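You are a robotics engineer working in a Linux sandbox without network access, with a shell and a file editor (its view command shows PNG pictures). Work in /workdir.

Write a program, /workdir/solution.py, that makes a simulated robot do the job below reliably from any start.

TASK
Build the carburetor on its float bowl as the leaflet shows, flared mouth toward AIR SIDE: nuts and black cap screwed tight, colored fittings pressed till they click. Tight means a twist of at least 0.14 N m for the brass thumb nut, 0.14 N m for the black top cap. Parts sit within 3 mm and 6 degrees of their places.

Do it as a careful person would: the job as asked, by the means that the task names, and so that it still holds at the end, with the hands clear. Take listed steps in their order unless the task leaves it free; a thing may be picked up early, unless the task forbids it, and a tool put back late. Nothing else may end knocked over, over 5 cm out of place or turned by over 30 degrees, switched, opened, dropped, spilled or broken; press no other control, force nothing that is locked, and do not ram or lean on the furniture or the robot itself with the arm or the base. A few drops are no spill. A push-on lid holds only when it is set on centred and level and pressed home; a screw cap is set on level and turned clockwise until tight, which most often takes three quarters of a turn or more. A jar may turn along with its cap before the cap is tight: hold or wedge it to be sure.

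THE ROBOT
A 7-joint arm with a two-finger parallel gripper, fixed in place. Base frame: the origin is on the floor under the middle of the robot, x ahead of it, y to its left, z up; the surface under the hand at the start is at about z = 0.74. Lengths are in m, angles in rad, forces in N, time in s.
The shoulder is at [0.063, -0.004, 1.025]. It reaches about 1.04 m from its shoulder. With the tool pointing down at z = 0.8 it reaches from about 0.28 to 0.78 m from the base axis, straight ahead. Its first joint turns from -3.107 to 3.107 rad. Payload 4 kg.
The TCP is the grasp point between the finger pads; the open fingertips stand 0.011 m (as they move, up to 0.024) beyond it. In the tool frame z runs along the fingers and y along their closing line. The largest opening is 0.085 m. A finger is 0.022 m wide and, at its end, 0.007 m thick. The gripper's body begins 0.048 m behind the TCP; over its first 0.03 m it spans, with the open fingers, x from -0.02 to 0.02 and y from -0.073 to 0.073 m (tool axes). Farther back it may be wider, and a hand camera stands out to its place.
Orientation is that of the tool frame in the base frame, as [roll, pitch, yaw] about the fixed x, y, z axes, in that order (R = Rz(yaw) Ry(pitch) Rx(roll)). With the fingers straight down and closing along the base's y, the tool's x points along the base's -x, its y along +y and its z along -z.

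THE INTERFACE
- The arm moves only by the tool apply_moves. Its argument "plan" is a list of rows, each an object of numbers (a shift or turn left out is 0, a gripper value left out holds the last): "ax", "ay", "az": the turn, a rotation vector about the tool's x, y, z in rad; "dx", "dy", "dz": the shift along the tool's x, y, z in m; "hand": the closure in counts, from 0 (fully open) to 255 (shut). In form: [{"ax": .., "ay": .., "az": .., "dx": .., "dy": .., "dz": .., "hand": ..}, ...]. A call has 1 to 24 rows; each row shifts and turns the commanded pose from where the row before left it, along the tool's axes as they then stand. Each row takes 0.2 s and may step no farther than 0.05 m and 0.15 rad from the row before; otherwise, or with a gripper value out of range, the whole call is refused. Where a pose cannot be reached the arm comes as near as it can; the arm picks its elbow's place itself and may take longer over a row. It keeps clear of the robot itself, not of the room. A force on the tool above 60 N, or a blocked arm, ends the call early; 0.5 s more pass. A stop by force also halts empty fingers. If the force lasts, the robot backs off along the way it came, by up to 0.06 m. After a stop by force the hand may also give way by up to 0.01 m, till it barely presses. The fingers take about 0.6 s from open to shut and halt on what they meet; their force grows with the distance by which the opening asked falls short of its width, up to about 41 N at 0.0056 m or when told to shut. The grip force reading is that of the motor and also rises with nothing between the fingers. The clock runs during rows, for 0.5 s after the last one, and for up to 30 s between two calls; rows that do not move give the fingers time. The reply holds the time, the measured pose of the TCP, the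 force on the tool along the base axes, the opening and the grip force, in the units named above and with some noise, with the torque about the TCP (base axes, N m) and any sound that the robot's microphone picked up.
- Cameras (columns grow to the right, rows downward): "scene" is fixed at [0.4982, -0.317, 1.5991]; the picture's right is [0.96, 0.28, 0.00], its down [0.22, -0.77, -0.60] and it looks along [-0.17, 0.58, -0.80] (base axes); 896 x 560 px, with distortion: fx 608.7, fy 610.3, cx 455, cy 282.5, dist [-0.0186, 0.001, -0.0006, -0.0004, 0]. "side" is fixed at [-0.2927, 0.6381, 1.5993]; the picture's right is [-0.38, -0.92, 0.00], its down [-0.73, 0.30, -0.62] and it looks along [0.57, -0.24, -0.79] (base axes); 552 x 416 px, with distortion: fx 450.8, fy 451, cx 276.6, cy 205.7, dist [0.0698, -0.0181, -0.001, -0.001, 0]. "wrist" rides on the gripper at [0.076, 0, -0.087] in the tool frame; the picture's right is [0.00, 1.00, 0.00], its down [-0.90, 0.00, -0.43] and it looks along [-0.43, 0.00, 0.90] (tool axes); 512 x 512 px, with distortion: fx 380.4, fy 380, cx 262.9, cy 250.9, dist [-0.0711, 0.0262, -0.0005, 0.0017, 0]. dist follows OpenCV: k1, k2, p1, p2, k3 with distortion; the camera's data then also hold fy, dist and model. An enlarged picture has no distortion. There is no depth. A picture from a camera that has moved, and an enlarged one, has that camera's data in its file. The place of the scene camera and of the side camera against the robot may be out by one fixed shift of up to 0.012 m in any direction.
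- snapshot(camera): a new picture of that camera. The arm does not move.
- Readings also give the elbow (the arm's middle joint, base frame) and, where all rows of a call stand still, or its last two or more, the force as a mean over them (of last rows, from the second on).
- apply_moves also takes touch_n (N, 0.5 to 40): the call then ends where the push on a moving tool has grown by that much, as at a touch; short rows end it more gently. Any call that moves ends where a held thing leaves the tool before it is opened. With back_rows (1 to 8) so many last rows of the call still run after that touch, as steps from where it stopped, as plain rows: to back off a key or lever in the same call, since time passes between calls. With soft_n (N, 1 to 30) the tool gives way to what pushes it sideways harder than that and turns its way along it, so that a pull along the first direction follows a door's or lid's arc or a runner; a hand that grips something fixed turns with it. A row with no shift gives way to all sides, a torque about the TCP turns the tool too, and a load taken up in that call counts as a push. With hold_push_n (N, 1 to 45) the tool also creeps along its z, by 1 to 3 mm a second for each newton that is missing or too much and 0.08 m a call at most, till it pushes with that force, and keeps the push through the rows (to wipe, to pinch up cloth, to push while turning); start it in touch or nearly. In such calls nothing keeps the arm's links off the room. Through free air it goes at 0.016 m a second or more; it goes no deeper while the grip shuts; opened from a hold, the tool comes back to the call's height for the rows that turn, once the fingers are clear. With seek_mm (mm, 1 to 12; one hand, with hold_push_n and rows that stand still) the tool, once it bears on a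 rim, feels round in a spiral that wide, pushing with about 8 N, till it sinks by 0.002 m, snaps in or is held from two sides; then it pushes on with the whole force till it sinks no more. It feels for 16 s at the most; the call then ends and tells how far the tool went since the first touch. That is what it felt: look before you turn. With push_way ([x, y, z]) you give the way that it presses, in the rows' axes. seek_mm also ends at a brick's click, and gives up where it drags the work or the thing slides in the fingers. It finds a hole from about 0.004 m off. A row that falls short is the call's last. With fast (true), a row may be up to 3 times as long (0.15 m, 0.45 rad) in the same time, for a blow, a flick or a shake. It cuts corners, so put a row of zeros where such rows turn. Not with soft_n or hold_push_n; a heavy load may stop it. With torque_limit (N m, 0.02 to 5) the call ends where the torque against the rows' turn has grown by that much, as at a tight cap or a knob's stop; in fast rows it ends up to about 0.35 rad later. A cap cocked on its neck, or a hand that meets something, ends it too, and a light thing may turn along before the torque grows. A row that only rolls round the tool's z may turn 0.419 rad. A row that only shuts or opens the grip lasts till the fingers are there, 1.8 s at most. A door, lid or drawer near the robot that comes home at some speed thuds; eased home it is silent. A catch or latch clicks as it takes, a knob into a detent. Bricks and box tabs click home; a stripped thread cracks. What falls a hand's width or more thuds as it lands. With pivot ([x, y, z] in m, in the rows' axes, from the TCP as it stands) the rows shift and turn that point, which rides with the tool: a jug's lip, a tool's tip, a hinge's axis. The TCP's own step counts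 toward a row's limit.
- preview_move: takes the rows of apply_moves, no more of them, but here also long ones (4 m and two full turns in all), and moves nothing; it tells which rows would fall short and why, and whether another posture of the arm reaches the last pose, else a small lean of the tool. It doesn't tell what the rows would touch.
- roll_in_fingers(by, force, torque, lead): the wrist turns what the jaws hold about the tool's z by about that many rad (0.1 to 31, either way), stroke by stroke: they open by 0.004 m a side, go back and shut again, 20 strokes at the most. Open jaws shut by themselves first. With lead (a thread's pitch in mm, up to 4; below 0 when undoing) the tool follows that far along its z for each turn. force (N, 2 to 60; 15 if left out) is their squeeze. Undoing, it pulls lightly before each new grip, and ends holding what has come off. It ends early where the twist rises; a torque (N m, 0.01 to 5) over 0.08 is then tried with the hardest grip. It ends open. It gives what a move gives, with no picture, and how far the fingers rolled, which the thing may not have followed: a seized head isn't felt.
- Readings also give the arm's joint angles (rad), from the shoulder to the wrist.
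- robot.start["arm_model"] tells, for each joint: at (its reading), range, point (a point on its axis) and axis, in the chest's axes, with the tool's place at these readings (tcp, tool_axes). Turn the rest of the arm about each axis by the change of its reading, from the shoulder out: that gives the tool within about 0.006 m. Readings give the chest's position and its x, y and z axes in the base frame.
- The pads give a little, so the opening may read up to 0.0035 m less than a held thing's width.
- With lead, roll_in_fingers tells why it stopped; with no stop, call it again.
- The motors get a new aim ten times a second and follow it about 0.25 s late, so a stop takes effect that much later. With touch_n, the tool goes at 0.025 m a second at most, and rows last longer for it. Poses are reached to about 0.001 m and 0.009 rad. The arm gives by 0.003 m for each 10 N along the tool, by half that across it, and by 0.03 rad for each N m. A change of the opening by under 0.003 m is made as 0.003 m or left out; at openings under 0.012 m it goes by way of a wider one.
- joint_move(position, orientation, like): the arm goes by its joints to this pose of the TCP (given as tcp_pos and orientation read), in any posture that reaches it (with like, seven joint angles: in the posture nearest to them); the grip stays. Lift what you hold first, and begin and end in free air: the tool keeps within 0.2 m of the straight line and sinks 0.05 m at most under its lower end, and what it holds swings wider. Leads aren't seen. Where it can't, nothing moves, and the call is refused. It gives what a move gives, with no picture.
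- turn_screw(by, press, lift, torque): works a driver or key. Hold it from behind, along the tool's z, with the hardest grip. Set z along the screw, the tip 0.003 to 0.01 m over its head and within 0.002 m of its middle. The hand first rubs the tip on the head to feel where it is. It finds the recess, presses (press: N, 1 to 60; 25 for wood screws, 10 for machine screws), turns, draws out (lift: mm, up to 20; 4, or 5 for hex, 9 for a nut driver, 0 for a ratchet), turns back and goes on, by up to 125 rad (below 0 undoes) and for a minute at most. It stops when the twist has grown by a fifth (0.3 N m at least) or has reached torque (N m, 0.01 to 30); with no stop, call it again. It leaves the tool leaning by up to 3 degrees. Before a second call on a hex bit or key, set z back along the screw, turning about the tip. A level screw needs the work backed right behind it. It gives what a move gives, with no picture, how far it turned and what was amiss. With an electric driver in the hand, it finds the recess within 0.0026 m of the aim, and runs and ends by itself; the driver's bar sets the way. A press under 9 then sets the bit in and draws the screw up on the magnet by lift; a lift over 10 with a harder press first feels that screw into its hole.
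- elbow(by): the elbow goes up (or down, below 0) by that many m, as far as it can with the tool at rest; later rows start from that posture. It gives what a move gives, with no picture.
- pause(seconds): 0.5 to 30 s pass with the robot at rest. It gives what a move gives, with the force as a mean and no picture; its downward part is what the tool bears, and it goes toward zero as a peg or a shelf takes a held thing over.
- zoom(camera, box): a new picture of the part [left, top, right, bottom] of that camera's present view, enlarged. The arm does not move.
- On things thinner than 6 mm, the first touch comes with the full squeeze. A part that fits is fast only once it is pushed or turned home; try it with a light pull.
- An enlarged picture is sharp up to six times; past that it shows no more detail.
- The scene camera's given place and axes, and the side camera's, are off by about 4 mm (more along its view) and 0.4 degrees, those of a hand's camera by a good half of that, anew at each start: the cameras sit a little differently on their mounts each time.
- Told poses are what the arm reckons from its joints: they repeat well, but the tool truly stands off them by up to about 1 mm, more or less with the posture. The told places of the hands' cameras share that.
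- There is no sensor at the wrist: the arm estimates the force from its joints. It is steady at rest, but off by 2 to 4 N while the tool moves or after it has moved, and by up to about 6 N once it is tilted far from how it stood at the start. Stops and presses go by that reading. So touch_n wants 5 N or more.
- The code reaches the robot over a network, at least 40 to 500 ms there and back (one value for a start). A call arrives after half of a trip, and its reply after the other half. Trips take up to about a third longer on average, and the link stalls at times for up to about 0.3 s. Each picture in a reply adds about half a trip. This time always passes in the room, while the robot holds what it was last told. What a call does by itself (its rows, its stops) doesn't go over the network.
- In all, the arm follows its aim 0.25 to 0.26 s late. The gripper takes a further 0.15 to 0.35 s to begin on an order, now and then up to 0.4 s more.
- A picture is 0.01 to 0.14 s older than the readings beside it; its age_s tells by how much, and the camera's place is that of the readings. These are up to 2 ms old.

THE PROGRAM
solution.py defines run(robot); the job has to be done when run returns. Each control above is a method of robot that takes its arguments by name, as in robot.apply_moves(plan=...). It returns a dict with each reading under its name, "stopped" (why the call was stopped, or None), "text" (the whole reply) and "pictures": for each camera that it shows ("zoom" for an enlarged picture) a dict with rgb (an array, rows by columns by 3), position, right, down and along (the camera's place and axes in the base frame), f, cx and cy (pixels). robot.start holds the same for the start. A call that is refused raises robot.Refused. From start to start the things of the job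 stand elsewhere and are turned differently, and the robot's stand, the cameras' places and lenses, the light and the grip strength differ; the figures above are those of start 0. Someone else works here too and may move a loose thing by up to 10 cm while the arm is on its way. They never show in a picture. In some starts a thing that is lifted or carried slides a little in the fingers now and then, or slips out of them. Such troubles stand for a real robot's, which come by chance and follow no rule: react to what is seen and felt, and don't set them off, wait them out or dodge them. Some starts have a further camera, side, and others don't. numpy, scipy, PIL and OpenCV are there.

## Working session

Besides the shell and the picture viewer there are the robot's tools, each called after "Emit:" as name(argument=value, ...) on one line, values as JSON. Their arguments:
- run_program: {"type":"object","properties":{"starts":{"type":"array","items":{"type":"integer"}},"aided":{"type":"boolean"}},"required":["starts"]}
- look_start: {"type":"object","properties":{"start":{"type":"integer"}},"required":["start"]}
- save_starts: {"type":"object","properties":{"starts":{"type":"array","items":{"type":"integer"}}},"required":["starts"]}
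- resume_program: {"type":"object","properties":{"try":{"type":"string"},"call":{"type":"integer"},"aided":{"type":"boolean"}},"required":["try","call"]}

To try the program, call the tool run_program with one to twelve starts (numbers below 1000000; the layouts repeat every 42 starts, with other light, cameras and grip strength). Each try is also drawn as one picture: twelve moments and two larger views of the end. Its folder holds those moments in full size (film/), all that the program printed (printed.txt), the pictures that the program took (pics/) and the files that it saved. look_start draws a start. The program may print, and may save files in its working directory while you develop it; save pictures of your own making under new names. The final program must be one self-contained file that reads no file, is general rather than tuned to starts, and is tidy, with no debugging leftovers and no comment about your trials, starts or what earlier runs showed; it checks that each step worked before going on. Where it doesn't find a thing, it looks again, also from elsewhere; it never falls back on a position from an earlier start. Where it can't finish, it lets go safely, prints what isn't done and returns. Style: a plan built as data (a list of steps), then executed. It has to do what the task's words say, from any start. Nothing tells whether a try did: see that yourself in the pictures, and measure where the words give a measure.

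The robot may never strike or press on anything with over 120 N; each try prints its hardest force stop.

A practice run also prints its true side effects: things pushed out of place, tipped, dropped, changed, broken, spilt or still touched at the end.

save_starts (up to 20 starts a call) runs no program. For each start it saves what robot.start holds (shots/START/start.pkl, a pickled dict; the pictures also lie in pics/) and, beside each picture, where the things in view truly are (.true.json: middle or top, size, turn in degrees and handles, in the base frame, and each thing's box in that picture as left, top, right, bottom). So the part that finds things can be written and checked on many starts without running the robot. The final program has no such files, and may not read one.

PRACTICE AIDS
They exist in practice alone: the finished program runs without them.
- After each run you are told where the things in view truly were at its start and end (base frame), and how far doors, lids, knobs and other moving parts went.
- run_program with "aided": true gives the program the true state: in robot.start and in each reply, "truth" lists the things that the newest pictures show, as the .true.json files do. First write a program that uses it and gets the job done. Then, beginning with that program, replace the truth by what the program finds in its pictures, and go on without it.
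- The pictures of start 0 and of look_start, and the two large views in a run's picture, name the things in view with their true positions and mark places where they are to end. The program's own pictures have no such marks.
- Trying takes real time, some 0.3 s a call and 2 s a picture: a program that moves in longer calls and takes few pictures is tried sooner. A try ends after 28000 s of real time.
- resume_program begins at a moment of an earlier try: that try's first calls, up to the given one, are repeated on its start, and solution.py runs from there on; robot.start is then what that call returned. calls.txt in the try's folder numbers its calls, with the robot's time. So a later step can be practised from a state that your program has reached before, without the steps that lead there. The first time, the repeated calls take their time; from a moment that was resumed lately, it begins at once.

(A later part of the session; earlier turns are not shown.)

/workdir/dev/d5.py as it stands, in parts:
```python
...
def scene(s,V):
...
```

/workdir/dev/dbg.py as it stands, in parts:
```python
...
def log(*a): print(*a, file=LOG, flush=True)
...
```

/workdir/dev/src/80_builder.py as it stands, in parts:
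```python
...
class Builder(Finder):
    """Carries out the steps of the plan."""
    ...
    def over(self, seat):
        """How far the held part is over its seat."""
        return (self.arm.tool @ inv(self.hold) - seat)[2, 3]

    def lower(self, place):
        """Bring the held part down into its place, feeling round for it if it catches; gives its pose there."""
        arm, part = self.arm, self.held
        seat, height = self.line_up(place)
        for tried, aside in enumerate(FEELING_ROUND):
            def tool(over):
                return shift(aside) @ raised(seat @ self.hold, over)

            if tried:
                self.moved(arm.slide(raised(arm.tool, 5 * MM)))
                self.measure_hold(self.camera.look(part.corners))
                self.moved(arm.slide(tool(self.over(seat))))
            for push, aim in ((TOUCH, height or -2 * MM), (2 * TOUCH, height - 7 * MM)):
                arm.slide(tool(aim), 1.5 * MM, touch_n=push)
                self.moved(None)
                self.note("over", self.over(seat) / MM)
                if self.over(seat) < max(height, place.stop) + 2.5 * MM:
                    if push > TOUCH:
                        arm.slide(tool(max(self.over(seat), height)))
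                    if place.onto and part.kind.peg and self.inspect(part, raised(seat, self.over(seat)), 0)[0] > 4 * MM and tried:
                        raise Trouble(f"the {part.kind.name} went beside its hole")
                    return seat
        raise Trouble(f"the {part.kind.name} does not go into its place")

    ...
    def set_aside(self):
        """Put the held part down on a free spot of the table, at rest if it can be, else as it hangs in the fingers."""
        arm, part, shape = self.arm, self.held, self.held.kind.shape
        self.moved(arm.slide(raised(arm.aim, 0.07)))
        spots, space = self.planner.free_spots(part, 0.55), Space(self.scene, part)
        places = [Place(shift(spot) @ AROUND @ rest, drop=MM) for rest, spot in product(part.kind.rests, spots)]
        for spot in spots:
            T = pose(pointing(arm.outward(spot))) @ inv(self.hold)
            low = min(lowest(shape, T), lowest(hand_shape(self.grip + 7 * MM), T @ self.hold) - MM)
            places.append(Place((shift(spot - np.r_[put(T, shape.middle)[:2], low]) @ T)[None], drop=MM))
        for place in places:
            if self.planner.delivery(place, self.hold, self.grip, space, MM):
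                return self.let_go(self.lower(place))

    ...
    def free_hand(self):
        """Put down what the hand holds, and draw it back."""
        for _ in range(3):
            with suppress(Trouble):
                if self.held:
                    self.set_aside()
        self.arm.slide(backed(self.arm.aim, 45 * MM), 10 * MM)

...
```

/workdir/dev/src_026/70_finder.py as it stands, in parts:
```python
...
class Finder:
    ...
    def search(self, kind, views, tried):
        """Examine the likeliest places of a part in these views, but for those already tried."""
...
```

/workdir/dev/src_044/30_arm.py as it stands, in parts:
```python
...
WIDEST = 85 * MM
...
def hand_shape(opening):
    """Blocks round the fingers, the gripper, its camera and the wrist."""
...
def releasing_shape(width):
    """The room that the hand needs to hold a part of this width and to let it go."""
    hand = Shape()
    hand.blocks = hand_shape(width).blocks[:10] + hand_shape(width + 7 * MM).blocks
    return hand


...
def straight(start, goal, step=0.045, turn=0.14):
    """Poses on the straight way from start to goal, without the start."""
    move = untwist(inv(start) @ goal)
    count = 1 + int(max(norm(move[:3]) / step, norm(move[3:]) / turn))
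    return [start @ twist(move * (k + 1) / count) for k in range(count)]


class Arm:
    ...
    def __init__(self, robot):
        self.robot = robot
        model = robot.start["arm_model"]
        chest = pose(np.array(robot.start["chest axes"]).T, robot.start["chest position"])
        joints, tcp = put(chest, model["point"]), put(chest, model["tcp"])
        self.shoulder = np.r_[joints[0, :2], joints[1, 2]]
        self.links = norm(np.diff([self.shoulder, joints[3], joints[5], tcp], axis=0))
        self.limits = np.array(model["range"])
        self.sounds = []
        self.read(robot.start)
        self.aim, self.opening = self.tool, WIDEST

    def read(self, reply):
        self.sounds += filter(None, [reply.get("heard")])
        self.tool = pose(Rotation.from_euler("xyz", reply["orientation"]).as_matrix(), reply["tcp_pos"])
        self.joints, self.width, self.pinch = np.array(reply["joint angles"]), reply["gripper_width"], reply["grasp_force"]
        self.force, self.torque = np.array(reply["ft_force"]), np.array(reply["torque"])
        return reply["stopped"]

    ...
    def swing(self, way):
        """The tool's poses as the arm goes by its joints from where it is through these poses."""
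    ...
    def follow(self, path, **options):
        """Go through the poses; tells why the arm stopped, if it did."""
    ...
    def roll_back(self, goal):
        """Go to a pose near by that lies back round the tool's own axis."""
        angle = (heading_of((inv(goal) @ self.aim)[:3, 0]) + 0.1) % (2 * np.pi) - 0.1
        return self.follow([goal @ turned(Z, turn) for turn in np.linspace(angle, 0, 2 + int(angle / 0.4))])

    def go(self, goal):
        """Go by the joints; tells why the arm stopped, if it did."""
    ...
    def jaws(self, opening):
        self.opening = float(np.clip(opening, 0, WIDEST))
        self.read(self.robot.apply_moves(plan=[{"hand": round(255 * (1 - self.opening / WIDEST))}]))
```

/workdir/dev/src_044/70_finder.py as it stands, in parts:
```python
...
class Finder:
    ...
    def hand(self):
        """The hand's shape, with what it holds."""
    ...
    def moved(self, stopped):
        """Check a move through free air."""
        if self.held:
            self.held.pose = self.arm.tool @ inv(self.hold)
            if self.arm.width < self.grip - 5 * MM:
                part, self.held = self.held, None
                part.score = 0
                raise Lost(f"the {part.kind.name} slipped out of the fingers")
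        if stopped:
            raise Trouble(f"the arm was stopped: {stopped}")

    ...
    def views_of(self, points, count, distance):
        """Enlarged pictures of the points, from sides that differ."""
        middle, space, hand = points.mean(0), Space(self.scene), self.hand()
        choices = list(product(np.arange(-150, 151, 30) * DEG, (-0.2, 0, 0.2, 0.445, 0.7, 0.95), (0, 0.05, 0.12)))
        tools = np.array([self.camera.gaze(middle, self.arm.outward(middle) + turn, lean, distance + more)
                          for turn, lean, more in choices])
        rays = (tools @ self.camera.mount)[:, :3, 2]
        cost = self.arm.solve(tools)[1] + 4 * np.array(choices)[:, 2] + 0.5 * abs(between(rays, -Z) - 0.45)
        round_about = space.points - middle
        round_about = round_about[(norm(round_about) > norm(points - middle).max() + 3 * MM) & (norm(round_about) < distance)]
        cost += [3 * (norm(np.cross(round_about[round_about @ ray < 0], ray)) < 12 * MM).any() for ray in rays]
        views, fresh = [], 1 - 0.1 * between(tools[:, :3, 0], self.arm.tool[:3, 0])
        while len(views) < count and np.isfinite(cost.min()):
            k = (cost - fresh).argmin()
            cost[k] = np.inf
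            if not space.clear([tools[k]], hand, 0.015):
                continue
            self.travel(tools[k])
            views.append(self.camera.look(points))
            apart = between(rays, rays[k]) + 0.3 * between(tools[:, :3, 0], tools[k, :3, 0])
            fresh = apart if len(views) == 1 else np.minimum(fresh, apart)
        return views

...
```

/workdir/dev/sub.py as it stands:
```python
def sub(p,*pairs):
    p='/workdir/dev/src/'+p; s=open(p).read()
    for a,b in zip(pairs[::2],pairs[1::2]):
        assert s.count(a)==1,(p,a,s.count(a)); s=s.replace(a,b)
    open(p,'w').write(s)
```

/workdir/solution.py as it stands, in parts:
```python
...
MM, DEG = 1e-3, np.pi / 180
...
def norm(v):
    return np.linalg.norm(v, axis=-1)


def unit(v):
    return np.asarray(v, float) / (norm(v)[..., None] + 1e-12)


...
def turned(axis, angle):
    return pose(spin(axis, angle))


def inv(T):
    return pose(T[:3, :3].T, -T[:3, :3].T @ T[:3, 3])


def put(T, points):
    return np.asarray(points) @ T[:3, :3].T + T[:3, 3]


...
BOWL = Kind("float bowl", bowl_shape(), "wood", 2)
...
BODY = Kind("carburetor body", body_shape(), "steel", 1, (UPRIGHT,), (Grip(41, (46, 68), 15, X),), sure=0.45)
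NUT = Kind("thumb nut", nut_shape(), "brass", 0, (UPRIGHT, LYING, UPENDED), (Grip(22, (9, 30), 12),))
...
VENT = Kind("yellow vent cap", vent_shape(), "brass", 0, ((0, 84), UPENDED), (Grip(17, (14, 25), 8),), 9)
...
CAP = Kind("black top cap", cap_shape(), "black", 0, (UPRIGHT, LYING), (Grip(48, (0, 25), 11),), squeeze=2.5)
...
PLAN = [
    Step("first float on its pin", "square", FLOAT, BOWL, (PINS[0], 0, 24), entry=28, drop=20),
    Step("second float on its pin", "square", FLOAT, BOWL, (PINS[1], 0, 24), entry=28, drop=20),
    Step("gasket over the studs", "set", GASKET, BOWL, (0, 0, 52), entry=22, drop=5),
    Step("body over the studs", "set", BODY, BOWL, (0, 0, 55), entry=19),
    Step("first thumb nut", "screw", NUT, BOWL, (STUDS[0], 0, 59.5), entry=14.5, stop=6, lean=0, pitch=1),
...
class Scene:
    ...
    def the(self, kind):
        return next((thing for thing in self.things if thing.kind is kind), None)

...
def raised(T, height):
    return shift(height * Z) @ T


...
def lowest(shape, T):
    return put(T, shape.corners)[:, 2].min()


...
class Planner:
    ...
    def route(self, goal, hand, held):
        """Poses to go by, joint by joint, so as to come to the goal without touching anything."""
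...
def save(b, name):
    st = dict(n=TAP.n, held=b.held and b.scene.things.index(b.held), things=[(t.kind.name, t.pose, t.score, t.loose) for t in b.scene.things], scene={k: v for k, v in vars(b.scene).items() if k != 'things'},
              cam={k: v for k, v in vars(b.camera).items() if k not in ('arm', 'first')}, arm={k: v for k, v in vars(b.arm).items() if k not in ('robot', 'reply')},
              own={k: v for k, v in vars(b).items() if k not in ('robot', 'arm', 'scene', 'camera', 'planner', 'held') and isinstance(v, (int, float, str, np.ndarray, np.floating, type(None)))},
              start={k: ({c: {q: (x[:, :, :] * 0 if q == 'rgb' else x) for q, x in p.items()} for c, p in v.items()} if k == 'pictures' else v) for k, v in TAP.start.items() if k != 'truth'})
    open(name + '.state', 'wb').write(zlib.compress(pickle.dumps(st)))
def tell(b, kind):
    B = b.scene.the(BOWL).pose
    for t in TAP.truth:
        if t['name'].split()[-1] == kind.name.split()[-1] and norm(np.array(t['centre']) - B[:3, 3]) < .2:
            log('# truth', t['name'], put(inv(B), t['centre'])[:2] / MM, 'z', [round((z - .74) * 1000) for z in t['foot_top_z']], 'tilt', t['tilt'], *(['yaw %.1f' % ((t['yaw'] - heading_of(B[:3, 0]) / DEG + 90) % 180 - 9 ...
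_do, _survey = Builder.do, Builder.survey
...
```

```bash
cd /workdir; awk '/^== 4 /{f=1} f' runs/046_start129/log.txt | grep -vE "^# onto" > /tmp/l129; n=$(grep -n "REFUSED row 1" /tmp/l129 | head -1 | cut -d: -f1); sed -n "$((n-22)),$((n+40))p" /tmp/l129 | cut -c1-150; echo ......; tail -n +$((n+40)) /tmp/l129 | grep -E "^(==|# (grasp|examine|trouble|truth|check))" | cut -c1-130
```

```text
  228 joint {} z=127.0 F=[ 0.1 -0.1 -1.7] tz=0.130 w=21.6 g=47  
# hold 0.92 [-0.6  0.1  0.1  0.1  1.2 -0. ]
#   err [-0.6  0.6 -1.6] tilt 1/0 
  230 apply {'n': 3} z=117.2 F=[ 0.1  0.7 -1.9] tz=-0.030 w=21.6 g=48  
# hold 0.92 [-0.6  0.1  0.1  0.1  1.2 -0. ]
#   err [-0.6 -0.1 -2.4] tilt 1/2 
  232 apply {'n': 1} z=114.9 F=[-0.7 -1.1 -1.3] tz=-0.090 w=21.6 g=47  
  233 apply {'touch_n': 6, 'n': 13} z=111.0 F=[-1.  -1.9  1.3] tz=-0.110 w=21.6 g=47 stopped in row 6: TOUCH 
# over 13.22
  234 apply {'touch_n': 12, 'n': 14} z=109.4 F=[ 0.9 -0.1 -2. ] tz=0.060 w=21.6 g=46 stopped in row 9: TOUCH 
# over 11.62
  235 apply {'n': 1} z=115.0 F=[ 0.  -1.3 -1.6] tz=0.010 w=21.6 g=46  
# hold 0.93 [-3.9  0.1  0.7  0.3  9.  -0. ]
#   err [ 0.4  0.8 -2.6] tilt 7/6 !!
  237 apply {'n': 1} z=115.1 F=[ 0.5 -0.9 -0.4] tz=-0.070 w=21.6 g=47  
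  238 apply {'touch_n': 6, 'n': 13} z=109.5 F=[-0.1 -1.5 -1.6] tz=-0.110 w=21.6 g=47 stopped in row 8: TOUCH 
# over 11.69
  239 apply {'touch_n': 12, 'n': 13} z=103.8 F=[-0.9 -0.6 -0.7] tz=-0.100 w=21.6 g=47 stopped in row 12: TOUCH 
# over 6.03
  240 apply {'n': 1} z=103.8 F=[ 0.  -2.4 -1.3] tz=-0.040 w=21.6 g=47  
  241 apply {'torque_limit': 0.4, 'n': 11} z=103.5 F=[-0.7 -3.2 -0.8] tz=0.000 w=21.6 g=47  
  242 apply {'n': 1, 'hand': 169} z=103.5 F=[-0.6  0.1 -2.9] tz=-0.020 w=28.8 g=0  
  - apply_moves REFUSED row 1 steps farther than a row can; nothing moved [] [ 1.1  1.1  0.3  0.6 -0.1  1.5  1. ]
# trouble row 1 steps farther than a row can; nothing moved
  243 apply {'n': 4} z=171.9 F=[-2.  -0.5 -1. ] tz=-0.050 w=28.8 g=0  
  244 joint {} z=141.0 F=[1.5 0.6 0.4] tz=-0.130 w=28.8 g=0  
  245 joint {} z=52.6 F=[-0.7 -1.4  0. ] tz=-0.200 w=28.8 g=0  
# hold 0.00 [ 0.  -0.   0.1  0.   0.  -0. ]
  247 apply {'n': 2} z=43.5 F=[-0.1 -2.1  0.3] tz=-0.150 w=28.8 g=0  
# hold 0.03 [-0.2  0.1 -0.9 -0.  -0.   0. ]
  249 apply {'n': 1} z=40.2 F=[ 0.1 -1.   0.1] tz=-0.120 w=28.8 g=0  
  250 apply {'touch_n': 6, 'n': 3} z=36.1 F=[-2.2 -1.2  1.3] tz=0.030 w=28.8 g=0  
# over -1.38
  251 apply {'n': 1, 'hand': 166} z=36.2 F=[-2.2 -1.1  1.3] tz=0.040 w=28.8 g=0  
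  252 apply {'n': 6} z=80.7 F=[-2.2  0.8 -1.6] tz=-0.260 w=28.8 g=0  
  253 apply {'n': 5} z=125.5 F=[-0.6 -2.  -0.6] tz=-0.320 w=28.8 g=0  
  254 joint {} z=103.2 F=[1.1 1.1 0.3] tz=0.090 w=28.8 g=0  
  256 joint {} z=99.4 F=[-1.2  0.6 -1.9] tz=-0.200 w=28.8 g=0  
# examine thumb nut [(0.0, 0.0, 1.0), (0.0, 0.0, 1.0), (0.0, 0.01, 0.0), (0.0, 0.0, -1.0), (0.0, 0.01, -0.0)]
  258 apply {'n': 1, 'hand': 0} z=99.2 F=[-1.2  0.6 -1.9] tz=-0.200 w=85.2 g=0  
  259 joint {} z=207.3 F=[ 0.5 -0.3 -1.2] tz=-0.010 w=85.2 g=0  
  261 joint {} z=206.7 F=[ 0.4 -1.3 -0.5] tz=0.010 w=85.2 g=0  
  263 joint {} z=384.4 F=[-0.3 -0.5 -2.2] tz=0.140 w=85.2 g=0  
  265 joint {} z=384.2 F=[-0.5  1.1 -1.1] tz=-0.040 w=85.2 g=0  
  267 joint {} z=384.1 F=[-0.8  2.5 -1.9] tz=-0.220 w=85.2 g=0  
  269 joint {} z=405.8 F=[ 0.7  1.5 -0.9] tz=-0.100 w=85.2 g=0  
  271 joint {} z=406.0 F=[ 1.9  1.4 -1.7] tz=0.120 w=85.2 g=0  
  273 joint {} z=406.1 F=[ 1.4  2.2 -0.3] tz=0.250 w=85.2 g=0  
  275 joint {} z=405.6 F=[ 0.5  1.3 -0.6] tz=0.160 w=85.2 g=0  
  - joint_move REFUSED it found no way there; nothing moved [ 1.8  0.2  0.   1.5  0.1  1.  -0.2] [ 1.6  0.3 -0.1  1.5  0.2  0.7 -0.2]
  277 apply {'n': 12} z=386.3 F=[ 0.7  0.4 -0.3] tz=0.050 w=85.2 g=0  
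  279 joint {} z=384.7 F=[-2.1  2.4 -0.1] tz=-0.140 w=85.2 g=0  
  281 joint {} z=110.9 F=[-1.4  1.2  0.3] tz=-0.130 w=85.2 g=0  
  282 joint {} z=98.1 F=[-0.6 -0.1  1.9] tz=0.080 w=85.2 g=0  
  284 joint {} z=95.4 F=[ 0.2 -0.7  0.3] tz=-0.120 w=85.2 g=0  
# examine thumb nut [(0.03, 0.21, 0.0), (0.02, 0.12, 1.0), (0.02, 0.15, -0.0), (0.01, 0.09, -1.0), (0.04, 0.29, 0.0), (0.01, 0.11, 0.0)]
  286 joint {} z=110.7 F=[ 0.4 -0.5 -1.7] tz=0.040 w=85.2 g=0  
  287 joint {} z=113.2 F=[0.3 0.2 0.2] tz=-0.070 w=85.2 g=0  
  288 joint {} z=83.9 F=[0.3 0.6 1.9] tz=-0.040 w=85.2 g=0  
  290 joint {} z=83.4 F=[ 0.8  0.5 -0.8] tz=0.060 w=85.2 g=0  
# examine thumb nut [(0.02, 0.19, 0.0), (0.04, 0.21, 1.0), (0.04, 0.19, 0.0), (0.06, 0.28, -1.0), (0.01, 0.13, 0.0), (0.05, 0.22, -0.0)]
  292 joint {} z=113.6 F=[0.3 1.  0.9] tz=0.080 w=85.2 g=0  
  293 joint {} z=111.2 F=[ 0.3  0.5 -0.9] tz=0.030 w=85.2 g=0  
......
# examine thumb nut [(0.74, 0.95, 0.0), (0.25, 0.39, 1.0), (0.74, 0.95, 0.0), (0.36, 0.52, -1.0), (0.37, 0.52, 0.0), (0.36, 0.51, 
# grasp (22, -60, 11.5, 2.5, 0) 0
# examine thumb nut [(0.56, 0.97, 1.0), (0.14, 0.24, 1.0), (0.14, 0.32, -0.0), (0.25, 0.49, -1.0), (0.11, 0.27, 0.0)]
# grasp (22, 0, 16.0, 0, 0) 0
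# trouble the thumb nut does not go into its place
# examine thumb nut [(0.01, 0.05, 1.0), (0.18, 0.31, 1.0), (0.71, 0.95, 0.0), (0.23, 0.38, -1.0), (0.42, 0.59, 0.0)]
# grasp (22, -60, 11.5, -1.2, 0) 0
# examine thumb nut [(0.59, 0.97, 1.0), (0.15, 0.26, 1.0), (0.15, 0.33, 0.0), (0.25, 0.48, -1.0), (0.11, 0.26, 0.0)]
# grasp (22, 0, 16.0, 0, 0) 0
# trouble the thumb nut does not go into its place
# examine thumb nut [(0.02, 0.09, 1.0), (0.11, 0.25, 1.0), (0.22, 0.36, 0.0), (0.11, 0.26, -1.0), (0.2, 0.42, -0.0)]
# examine thumb nut [(0.84, 0.96, 0.0), (0.28, 0.46, 1.0), (0.84, 0.96, 0.0), (0.36, 0.54, -1.0), (0.37, 0.46, -0.0), (0.39, 0.49,
# grasp (22, -90, 11.5, 4, 0) 0
# examine thumb nut [(0.88, 0.98, 0.0), (0.3, 0.43, 1.0), (0.87, 0.98, 0.0), (0.46, 0.6, -1.0), (0.44, 0.54, -0.0), (0.44, 0.55, -
# grasp (22, -60, 11.5, 2.5, 0) 0
# examine thumb nut [(0.61, 0.97, 1.0), (0.15, 0.24, 1.0), (0.15, 0.31, -0.0), (0.29, 0.52, -1.0), (0.12, 0.26, 0.0)]
# grasp (22, 0, 16.0, 0, 0) 0
# check 0.97 [-0.7 -0.1 24.5  0.4 -0.3 -0. ]
# check 0.89 [-0.   0.2  0.1 -0.2  0.1  0. ]
# truth brass thumb nut [-64.   -0.1] z [60, 90] tilt 0 yaw -53 bowl -45
# truth brass thumb nut [-65.4  -0.1] z [90, 120] tilt 0 yaw 108 bowl -45
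== 5 second thumb nut call 833 cpu 119 wall 2132
# examine thumb nut [(0.04, 0.26, 0.0), (0.02, 0.18, 1.0), (0.02, 0.14, 0.0), (0.02, 0.18, -1.0), (0.03, 0.21, 0.0), (0.02, 0.17, 
# examine thumb nut [(0.01, 0.13, 0.0), (0.01, 0.1, 1.0), (0.02, 0.25, -0.0), (0.02, 0.16, -1.0), (0.01, 0.12, -0.0), (0.03, 0.28,
# examine thumb nut [(0.0, 0.6, 0.0), (0.0, 0.42, 0.0)]
# examine thumb nut [(0.01, 0.21, 1.0), (0.01, 0.45, 0.0), (0.0, 0.19, 0.0)]
# examine thumb nut [(0.05, 0.22, -0.0), (0.08, 0.21, 1.0), (0.07, 0.21, -0.0), (0.07, 0.18, -1.0), (0.03, 0.16, -0.0), (0.06, 0.1
# examine thumb nut [(0.02, 0.11, -1.0), (0.02, 0.15, 1.0), (0.06, 0.19, 0.0), (0.02, 0.1, -1.0), (0.08, 0.27, -0.0)]
# examine thumb nut [(0.07, 0.22, -0.0), (0.04, 0.14, 1.0), (0.04, 0.2, 0.0), (0.03, 0.16, -1.0), (0.07, 0.23, -0.0), (0.03, 0.19,
# examine thumb nut [(0.0, 0.08, -0.0), (0.0, 0.09, 1.0), (0.0, 0.15, 0.0), (0.0, 0.07, -1.0), (0.0, 0.1, 0.0), (0.0, 0.09, 0.0)]
# truth brass thumb nut [-64.   -0.1] z [60, 90] tilt 0 yaw -53 bowl -45
# truth brass thumb nut [-65.4  -0.1] z [90, 120] tilt 0 yaw 108 bowl -45
```

```bash
cd /workdir; python3 - <<'EOF'
import re,glob,collections
G=collections.defaultdict(list)
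for f in glob.glob('runs/04[016]*/log.txt')+glob.glob('runs/03*/log.txt'):
    step=None;L=open(f).read().split('\n')
    for i,l in enumerate(L):
        if l.startswith('=='): step=l.split()[1]
        if l.startswith('# hold') and float(l.split()[2])>.4:
            m=re.search(r'g=(-?\d+)',L[i-1])
            if m: G[int(step)].append(int(m[1]))
for k in sorted(G): print(k,len(G[k]),sorted(G[k])[:5],max(G[k]))
EOF
echo; for f in runs/046*/log.txt; do awk '/^==/{s=$2} /^# over/{o=1;next} /^# check/&&o{print s,$3,$0} /^  [0-9]+ .*hand/{o=0}' $f; done | sort -k1,1n -k2,2n | awk '{if(c[$1]++<3)print}' | cut -c1-80
```

```text
0 195 [20, 20, 21, 24, 24] 47
1 193 [20, 20, 21, 23, 24] 47
2 189 [16, 16, 16, 16, 16] 21
3 189 [18, 18, 18, 18, 18] 42
4 526 [23, 24, 24, 24, 24] 48
5 395 [21, 21, 21, 23, 23] 45
6 153 [17, 17, 17, 17, 17] 37
7 397 [18, 18, 18, 18, 18] 43
8 153 [16, 16, 17, 19, 19] 43
9 153 [20, 20, 20, 24, 24] 46
10 157 [15, 16, 16, 16, 16] 42
11 156 [24, 24, 25, 25, 25] 45
12 171 [16, 16, 16, 16, 16] 21
13 283 [17, 17, 17, 17, 17] 47

6 0.92 # check 0.92 [ 0.2 -0.7 -0.3  0.3  0.2 -0. ]
6 0.93 # check 0.93 [-0.  -0.4 -0.4  0.9 -0.2 -0. ]
6 0.95 # check 0.95 [-0.1 -0.3 -0.3  0.6 -0.1  0. ]
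7 0.71 # check 0.71 [-0.  -0.1 -0.4  0.2 -0.3  0. ]
7 0.74 # check 0.74 [-0.1 -0.3 -0.5  1.  -0.2  0. ]
7 0.75 # check 0.75 [ 0.2 -0.2 -0.4  0.3  0.   0. ]
8 0.90 # check 0.90 [-0.1  0.1  0.7  0.3 -0.5  0. ]
8 0.95 # check 0.95 [ 0.  -0.  -0.3  0.2  0.2  0. ]
8 0.95 # check 0.95 [-0.2  0.4 -1.1  0.   0.4  0. ]
10 0.83 # check 0.83 [ 0.7 -0.4  1.1 -0.1  0.4  0. ]
10 0.89 # check 0.89 [ 0.3  1.   0.3 -1.   0.4  0. ]
10 0.90 # check 0.90 [ 0.   0.6  0.6 -1.1 -0.3 -0. ]
```

```bash
cd /workdir; cat > /tmp/e3.py <<'EOF'
import sys; sys.path.insert(0,'dev')
from sub import sub
sub('70_finder.py','if self.arm.width < self.grip - 5 * MM:','if self.arm.width < self.grip - 5 * MM or self.arm.pinch < 5:')
sub('30_arm.py','''        return self.follow([goal @ turned(Z, turn) for turn in np.linspace(angle, 0, 2 + int(angle / 0.4))])
''','''        way = [goal @ turned(Z, turn) for turn in np.linspace(angle, 0, 2 + int(angle / 0.4))]
        return self.follow(straight(self.aim, way[0]) + way[1:])
''')
sub('80_builder.py','lowest(hand_shape(self.grip + 7 * MM), T @ self.hold) - MM)','lowest(releasing_shape(self.grip), T @ self.hold) - MM)',
'''if place.onto and part.kind.peg and self.inspect(part, raised(seat, self.over(seat)), 0)[0] > 4 * MM and tried:''',
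'''if tried and place.onto and part.kind.peg and self.inspect(part, raised(seat, self.over(seat)), 0)[0] > 4 * MM:''',
'''            with suppress(Trouble):
                if self.held:
''','''            with suppress(Trouble, self.robot.Refused):
                self.moved(None)
                if self.held:
''')
EOF
python3 /tmp/e3.py
cat > dev/exp/drop.py <<'EOF'
# ---- drop experiment: every part is dropped once somewhere on its way
_travel, _do0, _inspect, _screw = Builder.travel, Builder.do, Builder.inspect, Builder.screw
DROP = dict(due=False, step=None)
def print(*a): log('# said', *a)
def truth_of(self, part, word):
    self.robot.snapshot(camera='scene'); B = self.scene.the(BOWL).pose
    for t in TAP.truth:
        if t['name'].split()[-1] == part.kind.name.split()[-1] and t['name'].split()[-2:] != (['top', 'cap'] if part.kind is VENT else ['vent', 'cap']):
            log('#', word, t['name'], np.round(put(inv(B), t['centre'])[:2] / MM), 'from drop', np.round(norm((t['centre'] - DROP['at'])[:2]) / MM), 'z', [round((z - .74) * 1000) for z in t['foot_top_z']], 'tilt', t['tilt'])
def travel(self, goal):
    if not (self.held and DROP['due']): return _travel(self, goal)
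    DROP['due'] = False; rng = np.random.default_rng(int(abs(TAP.start['pictures']['scene']['position'][0]) * 1e7) + DROP['step'])
    arm, part = self.arm, self.held
    way = self.planner.route(goal, self.hand(), part); f = rng.uniform(*DROP_RANGE); asked = arm.opening
    legs = [len(arm.swing(way[:k + 1])) for k in range(len(way))]; path = arm.swing(way); i = min(int(max(f, 0) * len(path)), len(path) - 1)
    for T, n in zip(way, legs):
        if n <= i: arm.go(T)
    if f > 0: arm.go(path[i])
    ahead = path[min(i + 2, len(path) - 1)][:3, 3] - arm.aim[:3, 3]; d = arm.aim[:3, :3].T @ (unit(ahead * (1, 1, 0) + 1e-9) * min(norm(ahead), rng.uniform(0, .02))) * (f > 0)
    rows = [dict(dx=d[0], dy=d[1], dz=d[2], hand=round(255 * (1 - min(self.grip + 6 * MM, WIDEST) / WIDEST)))] * 3
    DROP['at'] = put(arm.tool @ inv(self.hold), part.kind.shape.middle)
    arm.read(self.robot.apply_moves(plan=[{k: float(v) if k != 'hand' else v for k, v in r.items()} for r in rows])); arm.aim = arm.tool; arm.jaws(asked); self.robot.pause(seconds=2)
    log('# DROP', part.kind.name, 'f %.2f' % f, 'height %.0f' % ((DROP['at'][2] - .74) / MM), 'at', np.round(put(inv(self.scene.the(BOWL).pose), DROP['at'])[:2] / MM)); truth_of(self, part, 'landed'); save(self, 'drop%d' % TAP.n)
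    self.moved('the held thing left the tool')
def do(self, step):
    n = PLAN.index(step); DROP.update(due=n in DROP_STEPS, step=n)
    try: _do0(self, step); log('# RESULT ok', step.name)
    except Trouble as t:
        log('# RESULT FAILED', step.name, t); self.free_hand()
        if step.kind in (BODY, CAP): raise
def screw(self, seat, pitch): return True if self.held.kind is NUT else _screw(self, seat, pitch)
def inspect(self, part, seat, count): return np.zeros(3) if part.kind is NUT else _inspect(self, part, seat, count)
Builder.travel, Builder.do, Builder.inspect, Builder.screw = travel, do, inspect, screw
DROP_RANGE, DROP_STEPS = (-0.25, 0.9), set(range(14)) - {3}
EOF
python3 dev/mk.py -x dev/exp/drop.py; python3 -c "compile(open('solution.py').read(),'s','exec')"
```

```text
(no output)
```

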